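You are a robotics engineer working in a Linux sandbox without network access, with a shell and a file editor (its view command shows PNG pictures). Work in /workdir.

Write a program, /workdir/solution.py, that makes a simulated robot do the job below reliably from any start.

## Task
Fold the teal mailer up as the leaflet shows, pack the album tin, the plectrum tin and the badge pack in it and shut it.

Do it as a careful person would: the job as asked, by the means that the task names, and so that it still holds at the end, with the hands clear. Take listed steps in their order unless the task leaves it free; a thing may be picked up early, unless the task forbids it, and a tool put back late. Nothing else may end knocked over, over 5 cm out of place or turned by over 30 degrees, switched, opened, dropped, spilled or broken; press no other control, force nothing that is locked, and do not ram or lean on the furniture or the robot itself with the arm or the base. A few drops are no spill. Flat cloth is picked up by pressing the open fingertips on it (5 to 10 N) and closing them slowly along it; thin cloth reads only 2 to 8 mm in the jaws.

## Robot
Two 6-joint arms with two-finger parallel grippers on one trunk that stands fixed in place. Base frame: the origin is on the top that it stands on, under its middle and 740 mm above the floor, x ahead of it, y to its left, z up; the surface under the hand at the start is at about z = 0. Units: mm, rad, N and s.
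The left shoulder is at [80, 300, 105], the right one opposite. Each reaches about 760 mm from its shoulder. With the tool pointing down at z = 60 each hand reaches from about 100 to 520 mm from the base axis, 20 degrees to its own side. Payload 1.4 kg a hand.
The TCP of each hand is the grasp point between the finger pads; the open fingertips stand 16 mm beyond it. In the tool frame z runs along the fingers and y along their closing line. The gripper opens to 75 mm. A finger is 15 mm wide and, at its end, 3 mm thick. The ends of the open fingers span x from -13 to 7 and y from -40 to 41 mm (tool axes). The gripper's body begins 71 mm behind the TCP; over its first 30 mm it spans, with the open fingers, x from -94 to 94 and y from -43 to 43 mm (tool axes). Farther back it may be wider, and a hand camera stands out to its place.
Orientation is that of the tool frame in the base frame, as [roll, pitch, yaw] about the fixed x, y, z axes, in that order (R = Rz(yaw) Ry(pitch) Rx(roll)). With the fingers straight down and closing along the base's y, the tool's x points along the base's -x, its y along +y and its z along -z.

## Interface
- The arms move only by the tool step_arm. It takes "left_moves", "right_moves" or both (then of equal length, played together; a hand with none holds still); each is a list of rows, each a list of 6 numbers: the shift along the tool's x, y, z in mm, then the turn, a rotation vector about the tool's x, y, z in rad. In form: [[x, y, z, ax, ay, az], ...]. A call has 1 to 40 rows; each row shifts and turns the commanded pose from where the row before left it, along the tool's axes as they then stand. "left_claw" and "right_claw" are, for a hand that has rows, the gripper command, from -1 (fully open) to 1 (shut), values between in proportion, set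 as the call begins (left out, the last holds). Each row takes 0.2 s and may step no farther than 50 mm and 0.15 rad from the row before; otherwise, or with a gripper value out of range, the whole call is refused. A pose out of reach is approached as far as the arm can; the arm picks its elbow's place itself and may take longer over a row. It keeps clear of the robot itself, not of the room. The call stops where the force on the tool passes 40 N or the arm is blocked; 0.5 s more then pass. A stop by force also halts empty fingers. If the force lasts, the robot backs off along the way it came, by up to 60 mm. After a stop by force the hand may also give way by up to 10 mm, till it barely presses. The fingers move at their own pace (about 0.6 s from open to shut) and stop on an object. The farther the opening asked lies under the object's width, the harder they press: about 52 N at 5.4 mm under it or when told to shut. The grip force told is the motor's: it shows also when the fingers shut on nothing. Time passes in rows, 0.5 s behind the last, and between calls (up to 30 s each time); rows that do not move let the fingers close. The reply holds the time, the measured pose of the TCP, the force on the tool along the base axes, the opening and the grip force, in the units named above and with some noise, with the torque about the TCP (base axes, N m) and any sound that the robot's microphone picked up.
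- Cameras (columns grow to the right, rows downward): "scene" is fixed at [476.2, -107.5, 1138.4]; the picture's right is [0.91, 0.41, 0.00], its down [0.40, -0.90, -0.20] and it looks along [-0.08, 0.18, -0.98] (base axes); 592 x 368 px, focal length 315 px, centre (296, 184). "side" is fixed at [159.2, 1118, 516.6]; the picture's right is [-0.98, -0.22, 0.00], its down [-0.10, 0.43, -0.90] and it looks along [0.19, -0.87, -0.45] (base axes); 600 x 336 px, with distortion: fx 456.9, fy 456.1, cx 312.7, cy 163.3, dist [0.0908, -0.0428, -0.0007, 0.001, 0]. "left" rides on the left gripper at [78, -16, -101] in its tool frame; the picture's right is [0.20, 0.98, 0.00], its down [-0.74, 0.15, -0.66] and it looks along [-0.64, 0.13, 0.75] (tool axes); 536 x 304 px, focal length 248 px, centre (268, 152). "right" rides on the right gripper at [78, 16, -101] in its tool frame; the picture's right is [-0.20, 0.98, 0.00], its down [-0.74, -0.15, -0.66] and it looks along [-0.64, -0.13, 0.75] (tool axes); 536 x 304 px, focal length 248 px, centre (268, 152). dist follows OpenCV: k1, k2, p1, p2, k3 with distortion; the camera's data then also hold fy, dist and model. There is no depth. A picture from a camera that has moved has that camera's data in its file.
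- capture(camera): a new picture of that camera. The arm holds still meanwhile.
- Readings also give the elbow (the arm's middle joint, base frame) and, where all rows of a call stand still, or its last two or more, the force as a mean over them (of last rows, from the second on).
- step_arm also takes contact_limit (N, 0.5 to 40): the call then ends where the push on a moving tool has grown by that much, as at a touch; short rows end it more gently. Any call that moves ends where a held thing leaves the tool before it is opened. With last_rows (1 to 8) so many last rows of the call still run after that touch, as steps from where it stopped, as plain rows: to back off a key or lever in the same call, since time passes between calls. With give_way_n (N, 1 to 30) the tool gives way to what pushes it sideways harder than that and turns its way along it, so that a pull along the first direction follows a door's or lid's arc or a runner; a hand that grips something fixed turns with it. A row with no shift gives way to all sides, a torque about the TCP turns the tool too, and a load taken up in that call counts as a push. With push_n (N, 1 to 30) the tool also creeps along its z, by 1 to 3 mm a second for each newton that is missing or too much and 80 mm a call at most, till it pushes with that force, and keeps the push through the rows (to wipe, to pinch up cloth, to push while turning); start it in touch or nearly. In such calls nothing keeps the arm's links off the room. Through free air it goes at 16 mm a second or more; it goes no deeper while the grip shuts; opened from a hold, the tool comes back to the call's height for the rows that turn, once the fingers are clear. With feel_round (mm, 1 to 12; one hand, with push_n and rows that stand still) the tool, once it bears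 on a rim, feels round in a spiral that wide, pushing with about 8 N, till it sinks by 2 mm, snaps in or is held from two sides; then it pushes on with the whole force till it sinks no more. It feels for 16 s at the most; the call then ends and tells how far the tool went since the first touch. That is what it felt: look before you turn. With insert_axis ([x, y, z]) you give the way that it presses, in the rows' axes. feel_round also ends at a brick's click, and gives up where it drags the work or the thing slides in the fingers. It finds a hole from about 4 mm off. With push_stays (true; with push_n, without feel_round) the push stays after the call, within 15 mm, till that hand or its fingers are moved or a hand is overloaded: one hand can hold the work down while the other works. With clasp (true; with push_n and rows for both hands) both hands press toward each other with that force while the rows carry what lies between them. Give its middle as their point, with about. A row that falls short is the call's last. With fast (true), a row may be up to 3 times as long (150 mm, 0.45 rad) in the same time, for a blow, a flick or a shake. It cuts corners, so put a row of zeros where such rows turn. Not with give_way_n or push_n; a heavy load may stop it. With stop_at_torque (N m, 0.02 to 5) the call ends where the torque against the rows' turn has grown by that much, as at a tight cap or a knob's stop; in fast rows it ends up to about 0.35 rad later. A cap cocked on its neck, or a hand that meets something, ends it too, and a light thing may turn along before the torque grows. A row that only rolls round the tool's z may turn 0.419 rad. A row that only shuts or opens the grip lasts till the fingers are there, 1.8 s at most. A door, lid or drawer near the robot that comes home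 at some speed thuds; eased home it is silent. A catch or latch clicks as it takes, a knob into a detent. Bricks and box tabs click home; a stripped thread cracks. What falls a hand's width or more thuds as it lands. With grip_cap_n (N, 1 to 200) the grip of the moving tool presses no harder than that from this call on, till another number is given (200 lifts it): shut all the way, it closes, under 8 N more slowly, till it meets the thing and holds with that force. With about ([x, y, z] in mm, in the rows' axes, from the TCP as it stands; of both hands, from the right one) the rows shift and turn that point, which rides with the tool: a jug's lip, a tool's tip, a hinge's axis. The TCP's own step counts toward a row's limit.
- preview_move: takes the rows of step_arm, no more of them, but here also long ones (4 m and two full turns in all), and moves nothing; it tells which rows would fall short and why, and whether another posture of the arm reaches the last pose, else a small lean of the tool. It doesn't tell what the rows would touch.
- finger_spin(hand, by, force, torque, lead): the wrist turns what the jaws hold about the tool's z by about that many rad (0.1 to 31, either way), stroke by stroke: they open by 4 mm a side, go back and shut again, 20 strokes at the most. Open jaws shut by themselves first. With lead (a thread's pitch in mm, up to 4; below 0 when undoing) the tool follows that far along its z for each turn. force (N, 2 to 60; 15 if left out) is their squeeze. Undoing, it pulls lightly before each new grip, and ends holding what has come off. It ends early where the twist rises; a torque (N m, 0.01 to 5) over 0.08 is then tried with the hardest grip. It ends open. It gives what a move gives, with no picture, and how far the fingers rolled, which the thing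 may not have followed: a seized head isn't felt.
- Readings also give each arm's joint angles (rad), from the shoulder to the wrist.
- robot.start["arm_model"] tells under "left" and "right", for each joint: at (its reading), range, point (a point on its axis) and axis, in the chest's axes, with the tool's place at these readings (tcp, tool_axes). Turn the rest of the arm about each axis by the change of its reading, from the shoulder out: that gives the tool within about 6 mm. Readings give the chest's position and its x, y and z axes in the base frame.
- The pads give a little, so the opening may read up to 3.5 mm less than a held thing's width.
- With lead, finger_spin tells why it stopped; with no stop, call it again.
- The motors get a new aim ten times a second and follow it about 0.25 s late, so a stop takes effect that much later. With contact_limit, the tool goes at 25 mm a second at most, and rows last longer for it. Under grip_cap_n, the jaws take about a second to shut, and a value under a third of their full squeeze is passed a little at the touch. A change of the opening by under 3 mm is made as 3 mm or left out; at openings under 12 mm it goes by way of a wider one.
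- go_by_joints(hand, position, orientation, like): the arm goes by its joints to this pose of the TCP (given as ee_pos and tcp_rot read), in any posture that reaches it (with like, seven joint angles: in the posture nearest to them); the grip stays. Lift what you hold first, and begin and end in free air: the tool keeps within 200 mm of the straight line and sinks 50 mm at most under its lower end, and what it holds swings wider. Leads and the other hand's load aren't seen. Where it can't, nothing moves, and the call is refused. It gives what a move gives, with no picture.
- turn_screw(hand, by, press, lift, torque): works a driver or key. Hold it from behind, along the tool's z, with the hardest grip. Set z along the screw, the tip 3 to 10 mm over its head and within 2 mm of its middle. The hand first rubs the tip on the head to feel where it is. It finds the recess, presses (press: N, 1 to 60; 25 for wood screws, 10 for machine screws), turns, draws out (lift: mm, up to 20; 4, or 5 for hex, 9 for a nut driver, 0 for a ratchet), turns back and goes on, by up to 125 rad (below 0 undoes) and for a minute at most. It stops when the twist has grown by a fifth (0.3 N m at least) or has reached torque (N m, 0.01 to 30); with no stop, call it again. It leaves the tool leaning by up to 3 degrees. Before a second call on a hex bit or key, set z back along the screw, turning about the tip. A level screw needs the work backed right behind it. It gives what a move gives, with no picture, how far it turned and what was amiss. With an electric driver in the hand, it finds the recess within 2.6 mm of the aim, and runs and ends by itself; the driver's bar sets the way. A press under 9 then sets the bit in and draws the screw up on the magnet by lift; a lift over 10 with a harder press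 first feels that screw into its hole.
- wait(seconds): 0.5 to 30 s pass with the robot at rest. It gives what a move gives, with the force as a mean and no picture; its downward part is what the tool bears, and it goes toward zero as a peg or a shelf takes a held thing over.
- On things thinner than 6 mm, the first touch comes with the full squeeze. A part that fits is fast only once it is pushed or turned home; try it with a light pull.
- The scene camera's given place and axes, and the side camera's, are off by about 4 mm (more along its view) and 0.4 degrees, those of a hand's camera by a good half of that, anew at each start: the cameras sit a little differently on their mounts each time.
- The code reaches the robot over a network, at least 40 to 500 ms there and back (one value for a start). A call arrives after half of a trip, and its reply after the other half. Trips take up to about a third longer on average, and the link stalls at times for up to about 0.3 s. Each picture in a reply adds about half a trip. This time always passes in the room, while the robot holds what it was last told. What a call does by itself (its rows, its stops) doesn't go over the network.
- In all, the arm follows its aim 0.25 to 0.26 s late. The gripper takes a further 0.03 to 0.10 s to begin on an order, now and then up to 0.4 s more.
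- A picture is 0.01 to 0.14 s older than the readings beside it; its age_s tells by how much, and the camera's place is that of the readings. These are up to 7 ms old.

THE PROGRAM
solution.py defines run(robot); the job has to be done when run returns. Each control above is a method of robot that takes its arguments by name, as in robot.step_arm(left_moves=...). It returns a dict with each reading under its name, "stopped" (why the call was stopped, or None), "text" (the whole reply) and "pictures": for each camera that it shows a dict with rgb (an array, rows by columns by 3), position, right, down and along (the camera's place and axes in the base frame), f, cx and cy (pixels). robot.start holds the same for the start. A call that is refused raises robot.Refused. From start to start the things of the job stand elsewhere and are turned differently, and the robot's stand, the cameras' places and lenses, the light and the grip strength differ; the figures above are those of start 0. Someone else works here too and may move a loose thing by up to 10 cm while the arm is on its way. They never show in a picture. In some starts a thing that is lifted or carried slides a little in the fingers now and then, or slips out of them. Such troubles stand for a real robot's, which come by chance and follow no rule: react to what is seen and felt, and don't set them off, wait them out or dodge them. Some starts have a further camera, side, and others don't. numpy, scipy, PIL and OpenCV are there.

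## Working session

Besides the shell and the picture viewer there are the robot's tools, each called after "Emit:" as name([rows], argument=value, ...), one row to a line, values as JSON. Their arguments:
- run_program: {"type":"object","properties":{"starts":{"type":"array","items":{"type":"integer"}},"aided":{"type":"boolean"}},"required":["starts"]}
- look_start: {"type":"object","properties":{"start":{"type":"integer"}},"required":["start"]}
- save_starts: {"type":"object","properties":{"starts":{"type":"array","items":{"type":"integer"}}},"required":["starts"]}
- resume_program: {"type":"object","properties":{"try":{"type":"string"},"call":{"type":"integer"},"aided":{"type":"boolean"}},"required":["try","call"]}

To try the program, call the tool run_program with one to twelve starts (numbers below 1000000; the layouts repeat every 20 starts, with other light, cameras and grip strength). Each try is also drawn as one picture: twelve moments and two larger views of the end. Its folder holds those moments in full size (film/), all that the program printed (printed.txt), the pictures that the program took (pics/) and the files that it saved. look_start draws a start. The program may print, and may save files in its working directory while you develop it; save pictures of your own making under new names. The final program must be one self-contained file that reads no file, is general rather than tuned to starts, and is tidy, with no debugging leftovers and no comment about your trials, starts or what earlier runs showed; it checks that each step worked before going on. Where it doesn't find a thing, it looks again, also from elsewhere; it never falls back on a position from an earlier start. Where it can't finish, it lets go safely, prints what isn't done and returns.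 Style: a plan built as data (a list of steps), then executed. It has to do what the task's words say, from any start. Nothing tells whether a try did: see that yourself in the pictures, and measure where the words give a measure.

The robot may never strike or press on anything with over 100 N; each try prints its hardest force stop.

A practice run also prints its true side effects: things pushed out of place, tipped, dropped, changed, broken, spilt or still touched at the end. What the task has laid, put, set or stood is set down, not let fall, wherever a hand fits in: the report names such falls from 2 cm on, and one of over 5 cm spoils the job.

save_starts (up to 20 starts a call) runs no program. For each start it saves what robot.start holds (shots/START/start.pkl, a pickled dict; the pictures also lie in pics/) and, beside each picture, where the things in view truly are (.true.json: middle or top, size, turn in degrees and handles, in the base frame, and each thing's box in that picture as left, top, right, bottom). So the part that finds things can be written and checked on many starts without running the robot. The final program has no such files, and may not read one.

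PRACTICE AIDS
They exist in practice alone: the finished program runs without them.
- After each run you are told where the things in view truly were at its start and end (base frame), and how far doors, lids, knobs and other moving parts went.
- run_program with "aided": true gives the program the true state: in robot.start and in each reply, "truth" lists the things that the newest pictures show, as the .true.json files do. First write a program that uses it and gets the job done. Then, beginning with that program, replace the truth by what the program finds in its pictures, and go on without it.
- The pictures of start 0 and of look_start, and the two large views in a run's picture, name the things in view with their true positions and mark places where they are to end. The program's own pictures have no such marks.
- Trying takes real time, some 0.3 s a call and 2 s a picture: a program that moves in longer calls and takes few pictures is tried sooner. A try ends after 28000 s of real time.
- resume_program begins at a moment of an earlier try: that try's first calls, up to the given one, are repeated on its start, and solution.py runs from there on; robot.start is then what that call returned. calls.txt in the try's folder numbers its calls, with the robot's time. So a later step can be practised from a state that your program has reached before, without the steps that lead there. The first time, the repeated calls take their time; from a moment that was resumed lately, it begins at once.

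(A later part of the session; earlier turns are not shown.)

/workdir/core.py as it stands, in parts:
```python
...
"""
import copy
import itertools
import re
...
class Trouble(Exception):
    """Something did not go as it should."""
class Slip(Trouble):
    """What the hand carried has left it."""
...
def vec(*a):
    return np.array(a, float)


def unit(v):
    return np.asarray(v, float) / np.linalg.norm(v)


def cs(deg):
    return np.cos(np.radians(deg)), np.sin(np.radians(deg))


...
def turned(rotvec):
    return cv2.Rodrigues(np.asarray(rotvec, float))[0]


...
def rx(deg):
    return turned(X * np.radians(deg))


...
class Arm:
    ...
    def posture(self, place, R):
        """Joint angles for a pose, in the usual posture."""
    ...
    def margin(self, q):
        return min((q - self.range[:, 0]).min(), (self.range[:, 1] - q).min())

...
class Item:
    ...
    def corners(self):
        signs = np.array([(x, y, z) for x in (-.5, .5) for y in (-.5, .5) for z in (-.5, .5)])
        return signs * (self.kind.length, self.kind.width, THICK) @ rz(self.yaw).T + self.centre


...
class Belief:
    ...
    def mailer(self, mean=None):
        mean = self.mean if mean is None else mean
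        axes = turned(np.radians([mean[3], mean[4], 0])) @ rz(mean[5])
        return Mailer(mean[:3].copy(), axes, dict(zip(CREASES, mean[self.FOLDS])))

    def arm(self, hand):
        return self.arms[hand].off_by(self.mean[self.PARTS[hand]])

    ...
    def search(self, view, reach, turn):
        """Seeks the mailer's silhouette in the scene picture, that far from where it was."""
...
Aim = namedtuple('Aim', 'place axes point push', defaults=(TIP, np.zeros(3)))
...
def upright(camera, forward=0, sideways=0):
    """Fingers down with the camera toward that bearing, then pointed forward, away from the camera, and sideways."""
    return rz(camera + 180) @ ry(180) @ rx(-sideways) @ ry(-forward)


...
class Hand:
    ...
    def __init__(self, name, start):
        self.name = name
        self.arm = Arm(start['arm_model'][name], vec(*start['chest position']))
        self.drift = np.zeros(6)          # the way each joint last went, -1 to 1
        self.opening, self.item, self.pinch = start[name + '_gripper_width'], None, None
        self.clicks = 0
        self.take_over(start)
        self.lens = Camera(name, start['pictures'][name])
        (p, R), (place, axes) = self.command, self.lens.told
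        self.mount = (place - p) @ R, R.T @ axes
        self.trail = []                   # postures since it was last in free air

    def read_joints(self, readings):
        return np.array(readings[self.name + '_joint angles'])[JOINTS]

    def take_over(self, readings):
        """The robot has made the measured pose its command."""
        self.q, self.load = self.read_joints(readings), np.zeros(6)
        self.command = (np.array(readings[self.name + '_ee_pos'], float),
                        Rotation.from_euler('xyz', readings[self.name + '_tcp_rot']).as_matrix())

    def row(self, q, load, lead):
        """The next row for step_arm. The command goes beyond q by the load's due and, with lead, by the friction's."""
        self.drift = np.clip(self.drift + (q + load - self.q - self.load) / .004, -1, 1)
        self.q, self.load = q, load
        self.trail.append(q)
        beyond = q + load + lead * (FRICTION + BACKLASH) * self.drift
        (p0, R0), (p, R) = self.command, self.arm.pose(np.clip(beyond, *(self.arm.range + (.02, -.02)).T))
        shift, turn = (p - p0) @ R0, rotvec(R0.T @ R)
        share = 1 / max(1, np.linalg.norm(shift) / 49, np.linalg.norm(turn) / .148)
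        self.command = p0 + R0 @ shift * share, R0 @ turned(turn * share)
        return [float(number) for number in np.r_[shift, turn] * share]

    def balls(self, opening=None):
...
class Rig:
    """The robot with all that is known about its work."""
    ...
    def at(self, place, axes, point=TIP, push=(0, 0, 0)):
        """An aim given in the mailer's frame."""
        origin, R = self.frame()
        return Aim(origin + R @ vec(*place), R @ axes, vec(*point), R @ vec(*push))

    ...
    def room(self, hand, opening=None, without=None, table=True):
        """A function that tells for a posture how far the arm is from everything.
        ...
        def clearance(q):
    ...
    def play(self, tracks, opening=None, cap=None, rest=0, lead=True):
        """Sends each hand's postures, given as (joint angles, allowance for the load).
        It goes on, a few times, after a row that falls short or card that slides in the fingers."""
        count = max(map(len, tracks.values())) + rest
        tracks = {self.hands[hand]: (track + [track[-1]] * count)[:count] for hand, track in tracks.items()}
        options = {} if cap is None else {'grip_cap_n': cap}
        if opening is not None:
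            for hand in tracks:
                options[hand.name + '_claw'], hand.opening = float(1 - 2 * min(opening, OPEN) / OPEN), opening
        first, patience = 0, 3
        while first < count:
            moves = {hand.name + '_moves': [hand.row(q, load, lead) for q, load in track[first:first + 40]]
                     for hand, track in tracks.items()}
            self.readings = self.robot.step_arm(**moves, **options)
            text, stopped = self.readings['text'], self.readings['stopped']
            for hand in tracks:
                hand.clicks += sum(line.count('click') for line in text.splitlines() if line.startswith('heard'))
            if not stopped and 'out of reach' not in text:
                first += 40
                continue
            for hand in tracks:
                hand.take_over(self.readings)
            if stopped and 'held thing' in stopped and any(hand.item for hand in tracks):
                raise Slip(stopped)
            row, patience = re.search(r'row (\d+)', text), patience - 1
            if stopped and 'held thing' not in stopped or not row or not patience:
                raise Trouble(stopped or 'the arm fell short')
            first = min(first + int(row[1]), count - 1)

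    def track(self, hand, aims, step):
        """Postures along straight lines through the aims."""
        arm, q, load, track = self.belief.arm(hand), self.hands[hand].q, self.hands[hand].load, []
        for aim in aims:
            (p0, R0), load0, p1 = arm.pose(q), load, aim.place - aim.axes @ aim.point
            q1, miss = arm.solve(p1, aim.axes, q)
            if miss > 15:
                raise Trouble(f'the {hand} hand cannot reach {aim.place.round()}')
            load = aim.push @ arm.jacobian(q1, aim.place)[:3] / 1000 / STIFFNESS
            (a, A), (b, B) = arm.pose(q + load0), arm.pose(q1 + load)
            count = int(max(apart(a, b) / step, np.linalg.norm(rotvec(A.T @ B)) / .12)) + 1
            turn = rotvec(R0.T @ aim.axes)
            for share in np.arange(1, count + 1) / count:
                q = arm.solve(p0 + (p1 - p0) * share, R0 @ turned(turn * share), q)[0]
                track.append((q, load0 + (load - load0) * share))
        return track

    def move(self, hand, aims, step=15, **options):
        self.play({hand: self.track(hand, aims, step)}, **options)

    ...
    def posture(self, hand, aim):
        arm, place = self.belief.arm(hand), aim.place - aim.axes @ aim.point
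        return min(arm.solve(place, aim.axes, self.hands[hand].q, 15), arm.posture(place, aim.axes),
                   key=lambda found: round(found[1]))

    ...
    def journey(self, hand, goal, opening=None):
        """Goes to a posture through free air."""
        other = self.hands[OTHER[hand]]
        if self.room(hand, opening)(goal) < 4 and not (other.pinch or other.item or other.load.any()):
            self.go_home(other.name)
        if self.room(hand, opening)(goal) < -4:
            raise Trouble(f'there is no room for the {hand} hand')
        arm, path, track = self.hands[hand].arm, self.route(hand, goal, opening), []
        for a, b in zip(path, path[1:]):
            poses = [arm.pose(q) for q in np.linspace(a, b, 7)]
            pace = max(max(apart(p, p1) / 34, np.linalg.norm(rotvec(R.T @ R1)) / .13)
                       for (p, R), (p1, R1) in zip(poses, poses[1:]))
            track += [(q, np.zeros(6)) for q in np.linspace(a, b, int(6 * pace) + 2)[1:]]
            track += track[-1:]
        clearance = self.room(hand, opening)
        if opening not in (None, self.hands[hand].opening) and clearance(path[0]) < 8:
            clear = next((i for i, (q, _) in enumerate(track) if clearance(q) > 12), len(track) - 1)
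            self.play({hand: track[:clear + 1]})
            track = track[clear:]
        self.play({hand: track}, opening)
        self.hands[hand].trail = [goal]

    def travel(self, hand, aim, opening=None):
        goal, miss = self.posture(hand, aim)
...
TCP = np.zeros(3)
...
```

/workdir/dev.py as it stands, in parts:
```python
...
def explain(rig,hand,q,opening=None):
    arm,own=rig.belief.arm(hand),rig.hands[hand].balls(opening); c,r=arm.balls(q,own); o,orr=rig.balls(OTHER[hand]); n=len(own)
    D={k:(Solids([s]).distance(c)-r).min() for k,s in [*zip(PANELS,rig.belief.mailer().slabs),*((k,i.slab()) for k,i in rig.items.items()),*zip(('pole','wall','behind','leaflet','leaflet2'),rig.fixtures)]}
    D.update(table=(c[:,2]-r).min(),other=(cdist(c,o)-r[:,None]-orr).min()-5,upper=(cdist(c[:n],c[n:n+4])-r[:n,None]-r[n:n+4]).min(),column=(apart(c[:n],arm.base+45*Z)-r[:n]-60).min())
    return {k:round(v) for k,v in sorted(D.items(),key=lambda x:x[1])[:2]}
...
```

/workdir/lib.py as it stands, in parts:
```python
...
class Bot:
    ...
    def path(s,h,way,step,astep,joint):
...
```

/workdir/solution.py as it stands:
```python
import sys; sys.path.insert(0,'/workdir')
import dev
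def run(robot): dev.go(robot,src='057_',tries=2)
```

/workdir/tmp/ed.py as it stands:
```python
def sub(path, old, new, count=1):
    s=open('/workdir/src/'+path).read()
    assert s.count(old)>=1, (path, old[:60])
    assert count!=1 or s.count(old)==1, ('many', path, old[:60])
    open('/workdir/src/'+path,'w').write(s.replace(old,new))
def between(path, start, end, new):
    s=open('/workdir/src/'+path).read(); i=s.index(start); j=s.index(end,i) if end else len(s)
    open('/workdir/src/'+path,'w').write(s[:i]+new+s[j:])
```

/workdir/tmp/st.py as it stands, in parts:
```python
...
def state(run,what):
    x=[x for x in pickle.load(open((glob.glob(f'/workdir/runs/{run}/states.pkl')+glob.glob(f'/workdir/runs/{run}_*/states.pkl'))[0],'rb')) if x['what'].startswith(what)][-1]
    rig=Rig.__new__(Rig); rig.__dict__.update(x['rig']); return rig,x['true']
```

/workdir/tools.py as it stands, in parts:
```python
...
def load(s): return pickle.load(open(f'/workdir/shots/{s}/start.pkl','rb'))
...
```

```bash
cd /workdir; cat src/d_belief.py; cat tmp/ed.py; cat build.py
```

```text
# ---------------------------------------------------------------- what is known

class Belief:
    """The mailer's pose and creases, and how far the scene camera and the arms are off, as one Gaussian.

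    An arm's errors are those of its joints' zeros, its base's place and axes, and its camera's place and axes."""
    POSE, FOLDS = np.arange(6), 6 + np.arange(len(CREASES))
    PARTS = {'scene': 22 + np.arange(6), 'left': 28 + np.arange(18), 'right': 46 + np.arange(18)}
    ARM = np.r_[np.radians([1.5] * 3 + [2] * 3), 5, 3, 2, np.radians([.5, .8, .1]), 1.6, 1.6, 1.8, np.radians([.25] * 3)]
    SPREAD = np.r_[10, 10, .5, .3, .3, 3, [1] * len(CREASES), 6, 6, 8, np.radians([.5] * 3), ARM, ARM]
    WOBBLE = {'scene': np.r_[[.5] * 3, np.radians([.03] * 3)], 'hand': np.r_[[1.] * 3, np.radians([.25] * 3)]}

    def __init__(self, arms):
        self.arms = arms
        self.mean, self.cov = np.zeros(len(self.SPREAD)), np.diag(self.SPREAD ** 2)
        self.mean[0] = 300
        self.tally = np.zeros((2, 2, len(PANELS)))     # edge points found and sought: by a hand's camera, by all
        self.fast = []                                 # creases that can't move any more

    def mailer(self, mean=None):
        mean = self.mean if mean is None else mean
        axes = turned(np.radians([mean[3], mean[4], 0])) @ rz(mean[5])
        return Mailer(mean[:3].copy(), axes, dict(zip(CREASES, mean[self.FOLDS])))

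    def arm(self, hand):
        return self.arms[hand].off_by(self.mean[self.PARTS[hand]])

    def index(self, crease):
        return self.FOLDS[CREASES.index(crease)]

    def reset(self, index, value, spread):
        self.cov[index, :] = self.cov[:, index] = 0
        self.mean[index], self.cov[index, index] = value, np.square(spread)

    def expect(self, angles, spread=5):
        for crease, angle in angles.items():
            self.reset(self.index(crease), angle, spread)

    def lay(self, place, yaw, spread):
        self.reset(self.POSE, vec(*place[:2], 0, 0, 0, yaw), vec(spread, spread, .5, .3, .3, spread / 3))

    def loosen(self, slip):
        """The mailer was handled: it may have slid that far, and its raised panels may have given a little."""
        grown = np.zeros(len(self.mean))
        grown[[0, 1, 5]] = slip, slip, slip / 3
        grown[self.FOLDS] = np.where(np.abs(self.mean[self.FOLDS]) > 3, 1 + slip / 3, .15)
        grown[[self.index(crease) for crease in self.fast]] = 0
        grown[22:] = .02 * self.SPREAD[22:]
        self.cov = self.cov + np.diag(grown ** 2)
        self.reset([2, 3, 4], 0, vec(.6, .4, .4))

    def aim(self, camera, mean, wobble=np.zeros(6)):
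        """Puts the camera where the errors have it; returns how its shift and turn follow from them."""
        (place, axes), errors = camera.told, mean[self.PARTS[camera.name]]
        chain = np.zeros((6, len(self.mean)))
        if camera.name == 'scene':
            place, axes = place + errors[:3], turned(errors[3:]) @ axes
            chain[:, self.PARTS['scene']] = np.eye(6)
        else:
            (read, true), arm = camera.joints, self.arms[camera.name].off_by(errors)
            (p0, R0), (p, R) = self.arms[camera.name].pose(read), arm.pose(true)
            place, axes = p + R @ ((place - p0) @ R0 + errors[12:15]), R @ turned(errors[15:]) @ R0.T @ axes
            base = np.eye(6)
            base[:3, 3:] = np.cross(np.eye(3), place - arm.base).T
            chain[:, self.PARTS[camera.name]] = np.hstack([arm.jacobian(true, place), base, block_diag(R, R)])
        camera.place, camera.axes = place + wobble[:3], turned(wobble[3:]) @ axes
        return chain

    def wobble(self, camera):
        return self.WOBBLE['scene' if camera.name == 'scene' else 'hand']

    def slopes(self, edges, chain):
        own, by_camera = edges.gradients()
        slopes = by_camera @ chain
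        slopes[:, :own.shape[1]] += own
        return slopes, by_camera

    def gain(self, camera, wanted):
        """How much a picture from this camera would tell about the wanted entries."""
        chain = self.aim(camera, self.mean)
        edges = Edges(camera, self.mailer())
        J = np.hstack(self.slopes(edges, chain)) / edges.noise[:, None]
        after = np.linalg.inv(block_diag(np.linalg.inv(self.cov), np.diag(self.wobble(camera) ** -2.)) + J.T @ J)
        part = np.ix_(wanted, wanted)
        return (np.linalg.slogdet(self.cov[part])[1] - np.linalg.slogdet(after[part])[1]) / 2

    def search(self, view, reach, turn):
        """Seeks the mailer's silhouette in the scene picture, that far from where it was."""
        self.aim(view, self.mean)
        mailer = self.mailer()
        for reach, turns in ((reach, np.arange(-turn, turn + 1, 6)), (40, np.arange(-6, 7, 2))):
            pixel, depth = view.project(mailer.place)
            fits = [(*view.best_shift(mailer.moved(0, t), int(reach * view.f / depth)), t) for t in turns]
            shift, _, turn = max(fits, key=lambda fit: fit[1])
            mailer = mailer.moved(view.on_plane(pixel + shift, 0) - mailer.place * (1, 1, 0), turn)
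        self.lay(mailer.place, mailer.yaw, 8)

    def sweep(self, views, mailer, crease, low, high):
        """The angle of a crease that agrees best with the views."""
        lever = PANELS[crease].length * (3 if crease in ('back', 'lid') or 'outer' in crease else 1)
        angles = np.arange(low, high + 1, min(np.degrees(4.5 / lever), 4))
        scores = -6 * np.log1p(((angles - self.mean[self.index(crease)]) / 12) ** 2)
        for view in views:
            evidence = view.evidence(view.teal > TEAL)
            area = (view.project(mailer.frames['floor'][1])[1] / view.f) ** 2 / 120
            for i, angle in enumerate(angles):
                trial = mailer.folded({crease: angle})
                offsets = Edges(view, trial, crease).offsets(4)
                scores[i] += area * np.vdot(view.card(trial), evidence) + (1.5 * np.exp(-offsets ** 2 / 12) - .5).sum()
        return angles[scores.argmax()]

    def fit(self, views, mean, wobbles, reaches):
        """Gauss-Newton rounds on the edges, each seeking them less far; returns the state and its covariance."""
        size = len(self.mean)
        prior = block_diag(np.linalg.inv(self.cov), *(np.diag(self.wobble(view) ** -2.) for view in views))
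        state, centre = np.r_[mean, wobbles.ravel()], np.r_[self.mean, np.zeros(wobbles.size)]
        cov = np.linalg.inv(prior)
        for round_, reach in enumerate(reaches):
            mailer, rows = self.mailer(state), []
            for i, view in enumerate(views):
                own = slice(size + 6 * i, size + 6 * i + 6)
                chain = self.aim(view, state, state[own])
                edges = Edges(view, mailer)
                J = np.zeros((len(edges.noise), len(state)))
                J[:, :size], J[:, own] = self.slopes(edges, chain)
                rows.append(np.c_[edges.offsets(reach if view.name != 'scene' else reach / 2 + 1), edges.noise, J])
            rows = np.vstack(rows)
            rows = rows[np.isfinite(rows[:, 0])]
            folds = rows[:, 2:][:, self.FOLDS]
            doubt = np.sqrt(((folds @ cov[np.ix_(self.FOLDS, self.FOLDS)]) * folds).sum(1))
            rows = rows[doubt < 2 * reach]
            offsets, noise, J, step = rows[:, 0], rows[:, 1], rows[:, 2:], np.zeros(len(state))
            for _ in range(4):
                weights = noise ** -2. / (1 + ((offsets - J @ step) / (.3 * reach + .3)) ** 2)
                information = prior + (J.T * weights) @ J
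                step = np.linalg.solve(information, (J.T * weights) @ offsets + prior @ (centre - state))
            state, cov = state + step, np.linalg.inv(information)
        for i, view in enumerate(views):
            self.aim(view, state, state[size + 6 * i:size + 6 * i + 6])
        return state[:size], state[size:].reshape(-1, 6), cov[:size, :size]

    def absorb(self, views, watch):
        """Takes the views in; watch gives the range of each crease that may have changed. False if they don't fit."""
        before = self.mean.copy(), self.cov.copy()
        wobbles = np.zeros((len(views), 6))
        for view, wobble in zip(views, wobbles):
            chain = self.aim(view, self.mean)
            if np.trace((chain @ self.cov @ chain.T)[3:, 3:]) > np.radians(1.2) ** 2:
                shift, _ = view.best_shift(self.mailer(), 40)
                wobble[3:] = view.axes @ vec(shift[1], -shift[0], 0) / view.f
        mean = self.mean
        if watch:
            self.expect({crease: self.mean[self.index(crease)] for crease in watch}, 60)
            mean, wobbles, _ = self.fit(views, mean, wobbles, (10, 6, 4))
            mean[self.FOLDS] = np.where(np.isin(CREASES, list(watch)), self.mean[self.FOLDS], mean[self.FOLDS])
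            for crease in sorted(watch, key=CREASES.index):
                mean[self.index(crease)] = self.sweep(views, self.mailer(mean), crease, *watch[crease])
                self.expect({crease: mean[self.index(crease)]}, 4)
        self.mean, _, self.cov = self.fit(views, mean, wobbles, (6, 4, 3, 2) if watch else (14, 10, 6, 4, 3, 2))
        seen = [Edges(view, self.mailer()) for view in views]
        found = [np.abs(edges.offsets(3)) < 2.2 for edges in seen]
        counts = np.array([[np.bincount(edges.panel, weights, len(PANELS)) for weights in (hits, np.ones(len(hits)))]
                           for edges, hits in zip(seen, found)])
        self.tally = np.array([counts[[view.name in HANDS for view in views]].sum(0), counts.sum(0)])
        if any(hits.sum() < .55 * len(hits) - 8 for hits in found):
            self.mean, self.cov = before
            return False
        return True

    def sure_of(self, crease):
        (near, _), (found, sought) = self.tally @ SWUNG[:, CREASES.index(crease)]
        return (near >= 8 or found >= 45) and found >= .6 * sought and self.cov[self.index(crease), self.index(crease)] < 2.5 ** 2

    def misfits(self):
        """Creases whose panels are not where the last pictures were expected to show them."""
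        found, sought = self.tally[0] @ SWUNG
        return [crease for crease, hits, count in zip(CREASES, found, sought)
                if hits < .4 * count - 5 and crease not in self.fast]
def sub(path, old, new, count=1):
    s=open('/workdir/src/'+path).read()
    assert s.count(old)>=1, (path, old[:60])
    assert count!=1 or s.count(old)==1, ('many', path, old[:60])
    open('/workdir/src/'+path,'w').write(s.replace(old,new))
def between(path, start, end, new):
    s=open('/workdir/src/'+path).read(); i=s.index(start); j=s.index(end,i) if end else len(s)
    open('/workdir/src/'+path,'w').write(s[:i]+new+s[j:])
import glob
open('/workdir/core.py','w').write(''.join(open(f).read() for f in sorted(glob.glob('/workdir/src/*.py'))))
```

```bash
cd /workdir; cat > /tmp/t_gbj.py <<'E'
import sys; sys.path.insert(0,'/workdir')
from core import *
def run(robot):
    rig=Rig(robot); H=rig.hands['left']; np.set_printoptions(precision=3,suppress=True)
    def err(w): print(w,H.read_joints(rig.readings)-H.q, rig.readings['t'])
    rig.move('left',[Aim(vec(330,330,150),upright(200,20))]); err('moved')
    H.take_over(rig.readings); err('taken')
    p,R=H.command; H.command=p+vec(8,-6,-10),turned(vec(.03,0,.04))@R
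    rig.move('left',[Aim(vec(300,380,190),upright(170,10))]); err('astray')
    p,R=H.command
    r=robot.go_by_joints(hand='left',position=[float(x) for x in p],orientation=[float(x) for x in Rotation.from_matrix(R).as_euler('xyz')],like=[float(x) for x in rig.readings['left_joint angles']])
    rig.readings=r; err('synced'); print([l for l in r['text'].split('\n') if not l.startswith(('left_','right_','chest'))], list(r))
    rig.move('left',[Aim(vec(330,330,150),upright(200,20))]); err('moved')
    rig.move('left',[Aim(vec(300,380,190),upright(170,10))]); err('moved')
    p,R=H.command
    r=robot.go_by_joints(hand='left',position=[float(x) for x in p],orientation=[float(x) for x in Rotation.from_matrix(R).as_euler('xyz')],like=[float(x) for x in rig.readings['left_joint angles']])
    rig.readings=r; err('synced')
E
cp /tmp/t_gbj.py solution.py
```

```text
(no output)
```

Emit:
run_program(starts=[0], aided=true)

```text
start 0: the program ran to its end; ended at 9 s after 7 calls; force stops 0; side effects: none; picture: runs/061_start0/film.png
truly, at the start (base frame, mm): teal mailer middle [213.0, 84.0, 2.0], turned -88.0 degrees; album tin middle [390.0, -226.0, 8.0], turned -145.0 degrees; teal mailer inside top [217.0, 84.0, 3.0], turned -88.0 degrees; plectrum tin middle [542.0, -287.0, 8.0], turned -101.0 degrees; badge pack middle [487.0, -135.0, 8.0], turned 1.0 degrees; teal mailer left lid wing middle [398.0, 205.0, 2.0], turned to 0.0 degrees (shut 90.0, open 0.0); teal mailer left back ear middle [302.0, 209.0, 2.0], turned to 0.0 degrees (shut 90.0, open 0.0); teal mailer left inner wall middle [205.0, 298.0, 2.0], turned to 0.0 degrees (shut 90.0, open 0.0); teal mailer left wall top middle [206.0, 259.0, 2.0], turned to 0.0 degrees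 (shut 90.0, open 0.0); teal mailer lid middle [402.0, 91.0, 2.0], turned to -0.0 degrees (shut 90.0, open 0.0); teal mailer left outer wall middle [208.0, 219.0, 2.0], turned to -0.0 degrees (shut 90.0, open 0.0); teal mailer tuck flap middle [492.0, 94.0, 2.0], turned to -0.0 degrees (shut 90.0, open 0.0); teal mailer back wall middle [308.0, 87.0, 2.0], turned to -0.0 degrees (shut 90.0, open 0.0); teal mailer right inner wall middle [220.0, -130.0, 2.0], turned to 0.0 degrees (shut 90.0, open 0.0); teal mailer right lid wing middle [406.0, -23.0, 2.0], turned to 0.0 degrees (shut 90.0, open 0.0); teal mailer right wall top middle [219.0, -91.0, 2.0], turned to 0.0 degrees (shut 90.0, open 0.0)
truly, at the end (base frame, mm): teal mailer middle [213.0, 84.0, 2.0], turned -88.0 degrees; album tin middle [390.0, -226.0, 8.0], turned -145.0 degrees; teal mailer inside top [217.0, 84.0, 3.0], turned -88.0 degrees; plectrum tin middle [542.0, -287.0, 8.0], turned -101.0 degrees; badge pack middle [487.0, -135.0, 8.0], turned 1.0 degrees; teal mailer left inner wall middle [205.0, 298.0, 2.0], turned to 0.0 degrees (shut 90.0, open 0.0); teal mailer left wall top middle [206.0, 259.0, 2.0], turned to 0.0 degrees (shut 90.0, open 0.0); teal mailer left back ear middle [302.0, 209.0, 2.0], turned to 0.0 degrees (shut 90.0, open 0.0); teal mailer right inner wall middle [220.0, -130.0, 2.0], turned to 0.0 degrees (shut 90.0, open 0.0); teal mailer left outer wall middle [208.0, 219.0, 2.0], turned to -0.0 degrees (shut 90.0, open 0.0); teal mailer left lid wing middle [398.0, 205.0, 2.0], turned to 0.0 degrees (shut 90.0, open 0.0); teal mailer right lid wing middle [406.0, -23.0, 2.0], turned to 0.0 degrees (shut 90.0, open 0.0); teal mailer right wall top middle [219.0,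 -91.0, 2.0], turned to 0.0 degrees (shut 90.0, open 0.0); teal mailer right back ear middle [311.0, -34.0, 2.0], turned to 0.0 degrees (shut 90.0, open 0.0); teal mailer left front ear middle [114.0, 202.0, 2.0], turned to -0.0 degrees (shut 90.0, open 0.0); teal mailer right outer wall middle [218.0, -51.0, 2.0], turned to -0.0 degrees (shut 90.0, open 0.0)
truly, parts that move: teal mailer left lid wing turns from 90 (shut) to 0 (open) degrees: 0 at the start, 0 to 0 on the way, 0 at the end; teal mailer left back ear turns from 90 (shut) to 0 (open) degrees: 0 at the start, 0 to 0 on the way, 0 at the end; teal mailer left inner wall turns from 90 (shut) to 0 (open) degrees: 0 at the start, 0 to 0 on the way, 0 at the end; teal mailer left wall top turns from 90 (shut) to 0 (open) degrees: 0 at the start, 0 to 0 on the way, 0 at the end; teal mailer lid turns from 90 (shut) to 0 (open) degrees: -0 at the start, -0 to -0 on the way, -0 at the end; teal mailer left outer wall turns from 90 (shut) to 0 (open) degrees: -0 at the start, -0 to -0 on the way, -0 at the end; teal mailer tuck flap turns from 90 (shut) to 0 (open) degrees: -0 at the start, -0 to -0 on the way, -0 at the end; teal mailer back wall turns from 90 (shut) to 0 (open) degrees: -0 at the start, -0 to -0 on the way, -0 at the end
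moved [ 0.005 -0.001 -0.002  0.008  0.009  0.005] 2.0
taken [0. 0. 0. 0. 0. 0.] 2.0
astray [ 0.001  0.01  -0.006  0.01  -0.002 -0.002] 4.3
synced [-0.001  0.009 -0.001  0.007 -0.004 -0.004] 5.1
['t: 5.1'] ['stopped', 'text', 't', 'left_ee_pos', 'left_tcp_rot', 'left_wrist_force', 'left_wrist_torque', 'left_gripper_width', 'left_gripper_force', 'left_joint angles', 'left_elbow', 'right_ee_pos', 'right_tcp_rot', 'right_wrist_force', 'right_wrist_torque', 'right_gripper_width', 'right_gripper_force', 'right_joint angles', 'right_elbow', 'chest position', 'chest axes', 'truth', 'pictures']
moved [ 0.008  0.003 -0.009  0.011  0.004  0.003] 6.6
moved [-0.004  0.002  0.001 -0.002 -0.    -0.002] 8.2
synced [-0.004  0.002  0.002 -0.004 -0.002  0.   ] 9.0
```

```bash
cd /workdir; cat runs/061_start0/calls.txt; cat > solution.py <<'E'
import sys; sys.path.insert(0,'/workdir')
from core import *
class Spy:
    def __init__(s,r): s.r=r; s.start=r.start
    def step_arm(s,**k):
        r=s.r.step_arm(**k); print('  rows',np.round(k['left_moves'][0],3),len(k['left_moves']),[l for l in r['text'].split('\n') if not l.startswith(('left_','right_','chest'))],r['left_ee_pos']); return r
def run(robot):
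    rig=Rig(Spy(robot)); H=rig.hands['left']; np.set_printoptions(precision=3,suppress=True)
    def err(w): print(w,H.read_joints(rig.readings)-H.q, H.command[0])
    rig.move('left',[Aim(vec(330,330,150),upright(200,20))]); err('moved')
    p,R=H.command; H.command=p+vec(8,-6,-10),turned(vec(.03,0,.04))@R
    rig.move('left',[Aim(vec(300,380,190),upright(170,10))]); err('astray')
    p,R=H.command
    r=robot.go_by_joints(hand='left',position=[float(x) for x in p],orientation=[float(x) for x in Rotation.from_matrix(R).as_euler('xyz')],like=[float(x) for x in rig.readings['left_joint angles']])
    rig.readings=r; err('synced')
    rig.move('left',[Aim(vec(330,330,150),upright(200,20))]); err('moved')
    rig.move('left',[Aim(vec(300,380,190),upright(170,10))]); err('moved')
E
```

```text
1 2.0 s step_arm
2 3.5 s step_arm
3 4.3 s step_arm
4 5.1 s go_by_joints
5 6.6 s step_arm
6 8.2 s step_arm
7 9.0 s go_by_joints
```

Emit:
run_program(starts=[0], aided=true)

```text
start 0: the program ran to its end; ended at 8 s after 6 calls; force stops 0; side effects: none; picture: runs/062_start0/film.png
truly, at the start (base frame, mm): teal mailer middle [213.0, 84.0, 2.0], turned -88.0 degrees; album tin middle [390.0, -226.0, 8.0], turned -145.0 degrees; teal mailer inside top [217.0, 84.0, 3.0], turned -88.0 degrees; plectrum tin middle [542.0, -287.0, 8.0], turned -101.0 degrees; badge pack middle [487.0, -135.0, 8.0], turned 1.0 degrees; teal mailer left lid wing middle [398.0, 205.0, 2.0], turned to 0.0 degrees (shut 90.0, open 0.0); teal mailer left back ear middle [302.0, 209.0, 2.0], turned to 0.0 degrees (shut 90.0, open 0.0); teal mailer left inner wall middle [205.0, 298.0, 2.0], turned to 0.0 degrees (shut 90.0, open 0.0); teal mailer left wall top middle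 [206.0, 259.0, 2.0], turned to 0.0 degrees (shut 90.0, open 0.0); teal mailer lid middle [402.0, 91.0, 2.0], turned to -0.0 degrees (shut 90.0, open 0.0); teal mailer left outer wall middle [208.0, 219.0, 2.0], turned to -0.0 degrees (shut 90.0, open 0.0); teal mailer tuck flap middle [492.0, 94.0, 2.0], turned to -0.0 degrees (shut 90.0, open 0.0); teal mailer back wall middle [308.0, 87.0, 2.0], turned to -0.0 degrees (shut 90.0, open 0.0); teal mailer right inner wall middle [220.0, -130.0, 2.0], turned to 0.0 degrees (shut 90.0, open 0.0); teal mailer right lid wing middle [406.0, -23.0, 2.0], turned to 0.0 degrees (shut 90.0, open 0.0); teal mailer right wall top middle [219.0, -91.0, 2.0], turned to 0.0 degrees (shut 90.0, open 0.0)
truly, at the end (base frame, mm): teal mailer middle [213.0, 84.0, 2.0], turned -88.0 degrees; album tin middle [390.0, -226.0, 8.0], turned -145.0 degrees; teal mailer inside top [217.0, 84.0, 3.0], turned -88.0 degrees; plectrum tin middle [542.0, -287.0, 8.0], turned -101.0 degrees; badge pack middle [487.0, -135.0, 8.0], turned 1.0 degrees; teal mailer left inner wall middle [205.0, 298.0, 2.0], turned to 0.0 degrees (shut 90.0, open 0.0); teal mailer left wall top middle [206.0, 259.0, 2.0], turned to 0.0 degrees (shut 90.0, open 0.0); teal mailer left back ear middle [302.0, 209.0, 2.0], turned to 0.0 degrees (shut 90.0, open 0.0); teal mailer right inner wall middle [220.0, -130.0, 2.0], turned to 0.0 degrees (shut 90.0, open 0.0); teal mailer left outer wall middle [208.0, 219.0, 2.0], turned to -0.0 degrees (shut 90.0, open 0.0); teal mailer left lid wing middle [398.0, 205.0, 2.0], turned to 0.0 degrees (shut 90.0, open 0.0); teal mailer right lid wing middle [406.0, -23.0, 2.0], turned to 0.0 degrees (shut 90.0, open 0.0);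 teal mailer right wall top middle [219.0, -91.0, 2.0], turned to 0.0 degrees (shut 90.0, open 0.0); teal mailer right back ear middle [311.0, -34.0, 2.0], turned to 0.0 degrees (shut 90.0, open 0.0); teal mailer left front ear middle [114.0, 202.0, 2.0], turned to -0.0 degrees (shut 90.0, open 0.0); teal mailer right outer wall middle [218.0, -51.0, 2.0], turned to -0.0 degrees (shut 90.0, open 0.0)
truly, parts that move: teal mailer left lid wing turns from 90 (shut) to 0 (open) degrees: 0 at the start, 0 to 0 on the way, 0 at the end; teal mailer left back ear turns from 90 (shut) to 0 (open) degrees: 0 at the start, 0 to 0 on the way, 0 at the end; teal mailer left inner wall turns from 90 (shut) to 0 (open) degrees: 0 at the start, 0 to 0 on the way, 0 at the end; teal mailer left wall top turns from 90 (shut) to 0 (open) degrees: 0 at the start, 0 to 0 on the way, 0 at the end; teal mailer lid turns from 90 (shut) to 0 (open) degrees: -0 at the start, -0 to -0 on the way, -0 at the end; teal mailer left outer wall turns from 90 (shut) to 0 (open) degrees: -0 at the start, -0 to -0 on the way, -0 at the end; teal mailer tuck flap turns from 90 (shut) to 0 (open) degrees: -0 at the start, -0 to -0 on the way, -0 at the end; teal mailer back wall turns from 90 (shut) to 0 (open) degrees: -0 at the start, -0 to -0 on the way, -0 at the end
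  rows [10.638  7.637 -9.172 -0.02  -0.062 -0.062] 7 ['t: 2.0', "left joints allow a turn about the tool's z of: [2.443, -1.92]"] [323.4, 328.3, 165.4]
moved [ 0.003  0.001 -0.004  0.011  0.005  0.005] [324.367 330.974 165.796]
  rows [ -0.058  15.209 -14.192   0.067   0.057   0.119] 5 ['t: 3.7', 'left hand out of reach, approached as far as the arm can: row 5 (row 5: joint 4 at its end (1 is at the shoulder); short by 6.0 mm and 0.035 rad)', "left joints allow a turn about the tool's z of: [1.571, -2.793]"] [293.3, 384.9, 208.6]
  rows [-5.009 -2.925  8.384 -0.029  0.031  0.007] 1 ['t: 4.4', "left joints allow a turn about the tool's z of: [1.571, -2.618]"] [297.5, 380.1, 203.5]
astray [ 0.001  0.016 -0.005  0.01  -0.006 -0.011] [299.192 380.716 201.408]
synced [ 0.003  0.014 -0.003  0.003  0.001 -0.004] [299.192 380.716 201.408]
  rows [ -4.57  -10.455   3.9    -0.035  -0.055  -0.1  ] 5 ['t: 6.8', "left joints allow a turn about the tool's z of: [2.443, -1.92]"] [324.1, 326.9, 167.0]
moved [ 0.003 -0.001 -0.009  0.013 -0.003  0.003] [324.737 327.651 165.797]
  rows [-1.465 12.551 -6.557  0.037  0.06   0.105] 5 ['t: 8.3', "left joints allow a turn about the tool's z of: [1.571, -2.793]"] [297.1, 381.3, 204.9]
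moved [-0.004  0.003 -0.001 -0.    -0.     0.   ] [297.632 380.951 205.086]
```

```bash
cd /workdir; cp -r src tmp/src_060; cat > tmp/e1.py <<'E'
from ed import *
sub('e_motion.py', """        self.take_over(start)
""", """        self.take_over(start)
        self.adrift = False               # whether the robot's command may differ from the one reckoned here
""")
sub('e_motion.py', """        return [float(number) for number in np.r_[shift, turn] * share]
""", """        self.sent.append((q, load, self.command))
        return (np.r_[shift, turn] * share).tolist()

    def rows(self, track, lead):
        self.sent = []
        return [self.row(q, load, lead) for q, load in track]
""")
between('e_motion.py', "            moves = {hand.name + '_moves'", "    def track(", """            moves = {hand.name + '_moves': hand.rows(track[first:first + 40], lead) for hand, track in tracks.items()}
            self.readings = self.robot.step_arm(**moves, **options)
            text, stopped = self.readings['text'], self.readings['stopped']
            for hand in tracks:
                hand.clicks += sum(line.count('click') for line in text.splitlines() if line.startswith('heard'))
            if not stopped and 'out of reach' not in text:
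                first += 40
                continue
            row, patience = re.search(r'row (\\d+)', text), patience - 1
            for hand in tracks:
                hand.adrift = True
                if row and not stopped:
                    hand.q, hand.load, hand.command = hand.sent[:int(row[1])][-1]
                else:
                    hand.take_over(self.readings)
            if stopped and 'held thing' in stopped and any(hand.item for hand in tracks):
                raise Slip(stopped)
            if stopped and 'held thing' not in stopped or not row or not patience:
                raise Trouble(stopped or 'the arm fell short')
            first = min(first + int(row[1]), count - 1)

    def settle(self, hand):
        \"\"\"In free air, tells the robot outright the pose that the rows were meant to add up to.\"\"\"
        own = self.hands[hand]
        if own.adrift or np.abs(own.read_joints(self.readings) - own.q).max() > .04:
            with contextlib.suppress(self.robot.Refused):
                self.readings = self.robot.go_by_joints(
                    hand=hand, position=own.command[0].tolist(), like=list(self.readings[hand + '_joint angles']),
                    orientation=Rotation.from_matrix(own.command[1]).as_euler('xyz').tolist())
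                own.adrift = False

""")
sub('e_motion.py', """        self.play({hand: track}, opening)
        self.hands[hand].trail = [goal]
""", """        self.play({hand: track}, opening)
        self.settle(hand)
        self.hands[hand].trail = [goal]
""")
sub('a_geom.py', "import copy\n", "import contextlib\nimport copy\n")
E
cd tmp; python e1.py; cd ..; python build.py
cat > tmp/a4.py <<'E'
from st import *
import core
rig,T=state('060_start32','turn the box')
d=pickle.load(open('/workdir/runs/060_start32/looks/193.pkl','rb'))
rig.belief.mean=d['post']; print(rig.far, rig.belief.mean[:6].round())
for H in rig.hands.values(): H.adrift=False
# right hand holding
p=rig.at((-20,-59-58*cs(77)[0],1.5+58*cs(77)[1]),rx(13)@upright(180,10),TCP)
q,m=rig.posture('right',p); rig.hands['right'].q=q; rig.readings['right_joint angles']=list(np.insert(q,2,0)); rig.hands['right'].opening=0
rig.readings['left_joint angles']=list(np.insert(d['views'][0]['joints'][0],2,0)); rig.hands['left'].q=d['views'][0]['joints'][0]; rig.hands['left'].opening=75
import dev
hand='left'; own,arm,clearance=rig.hands[hand],rig.belief.arm(hand),rig.room(hand)
panel,R,t=rig.belief.mailer().slabs[1]; target=R@panel.corners.mean(0)+t; print(target)
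balls,homeward=own.balls(),np.degrees(np.arctan2(*(arm.base-target)[1::-1])); import collections; C=collections.Counter()
for _ in range(2000):
    R = upright(homeward + rig.dice.uniform(-100, 100), rig.dice.uniform(-20, 55), rig.dice.uniform(-30, 30))
    sight = R @ own.mount[1] @ unit([rig.dice.uniform(-.5, .5), rig.dice.uniform(-.45, -.1), 1])
    place = target - sight * rig.dice.uniform(170, 360) - R @ own.mount[0]
    if (place[2] + balls[:, :3] @ R[2] - balls[:, 3]).min() < 25: C['low']+=1; continue
    q,miss=arm.posture(place,R)
    if not(miss < 1 and arm.margin(q) > .2 and abs(q[4] - np.pi / 2) < 1.2): C['reach']+=1; continue
    c=clearance(q); C['ok' if c>25 else list(dev.explain(rig,hand,q))[0]]+=1
print(C)
E
cd tmp; python a4.py
```

```text
732.0 [320. -30.  -0.  -0.   0. -55.]
[265.3 -68.9  36.8]
Counter({'reach': 1119, 'other': 538, 'tuck': 96, 'pole': 93, 'low': 65, 'left wing': 57, 'lid': 14, 'behind': 9, 'upper': 7, 'left back ear': 1, 'ok': 1})
```

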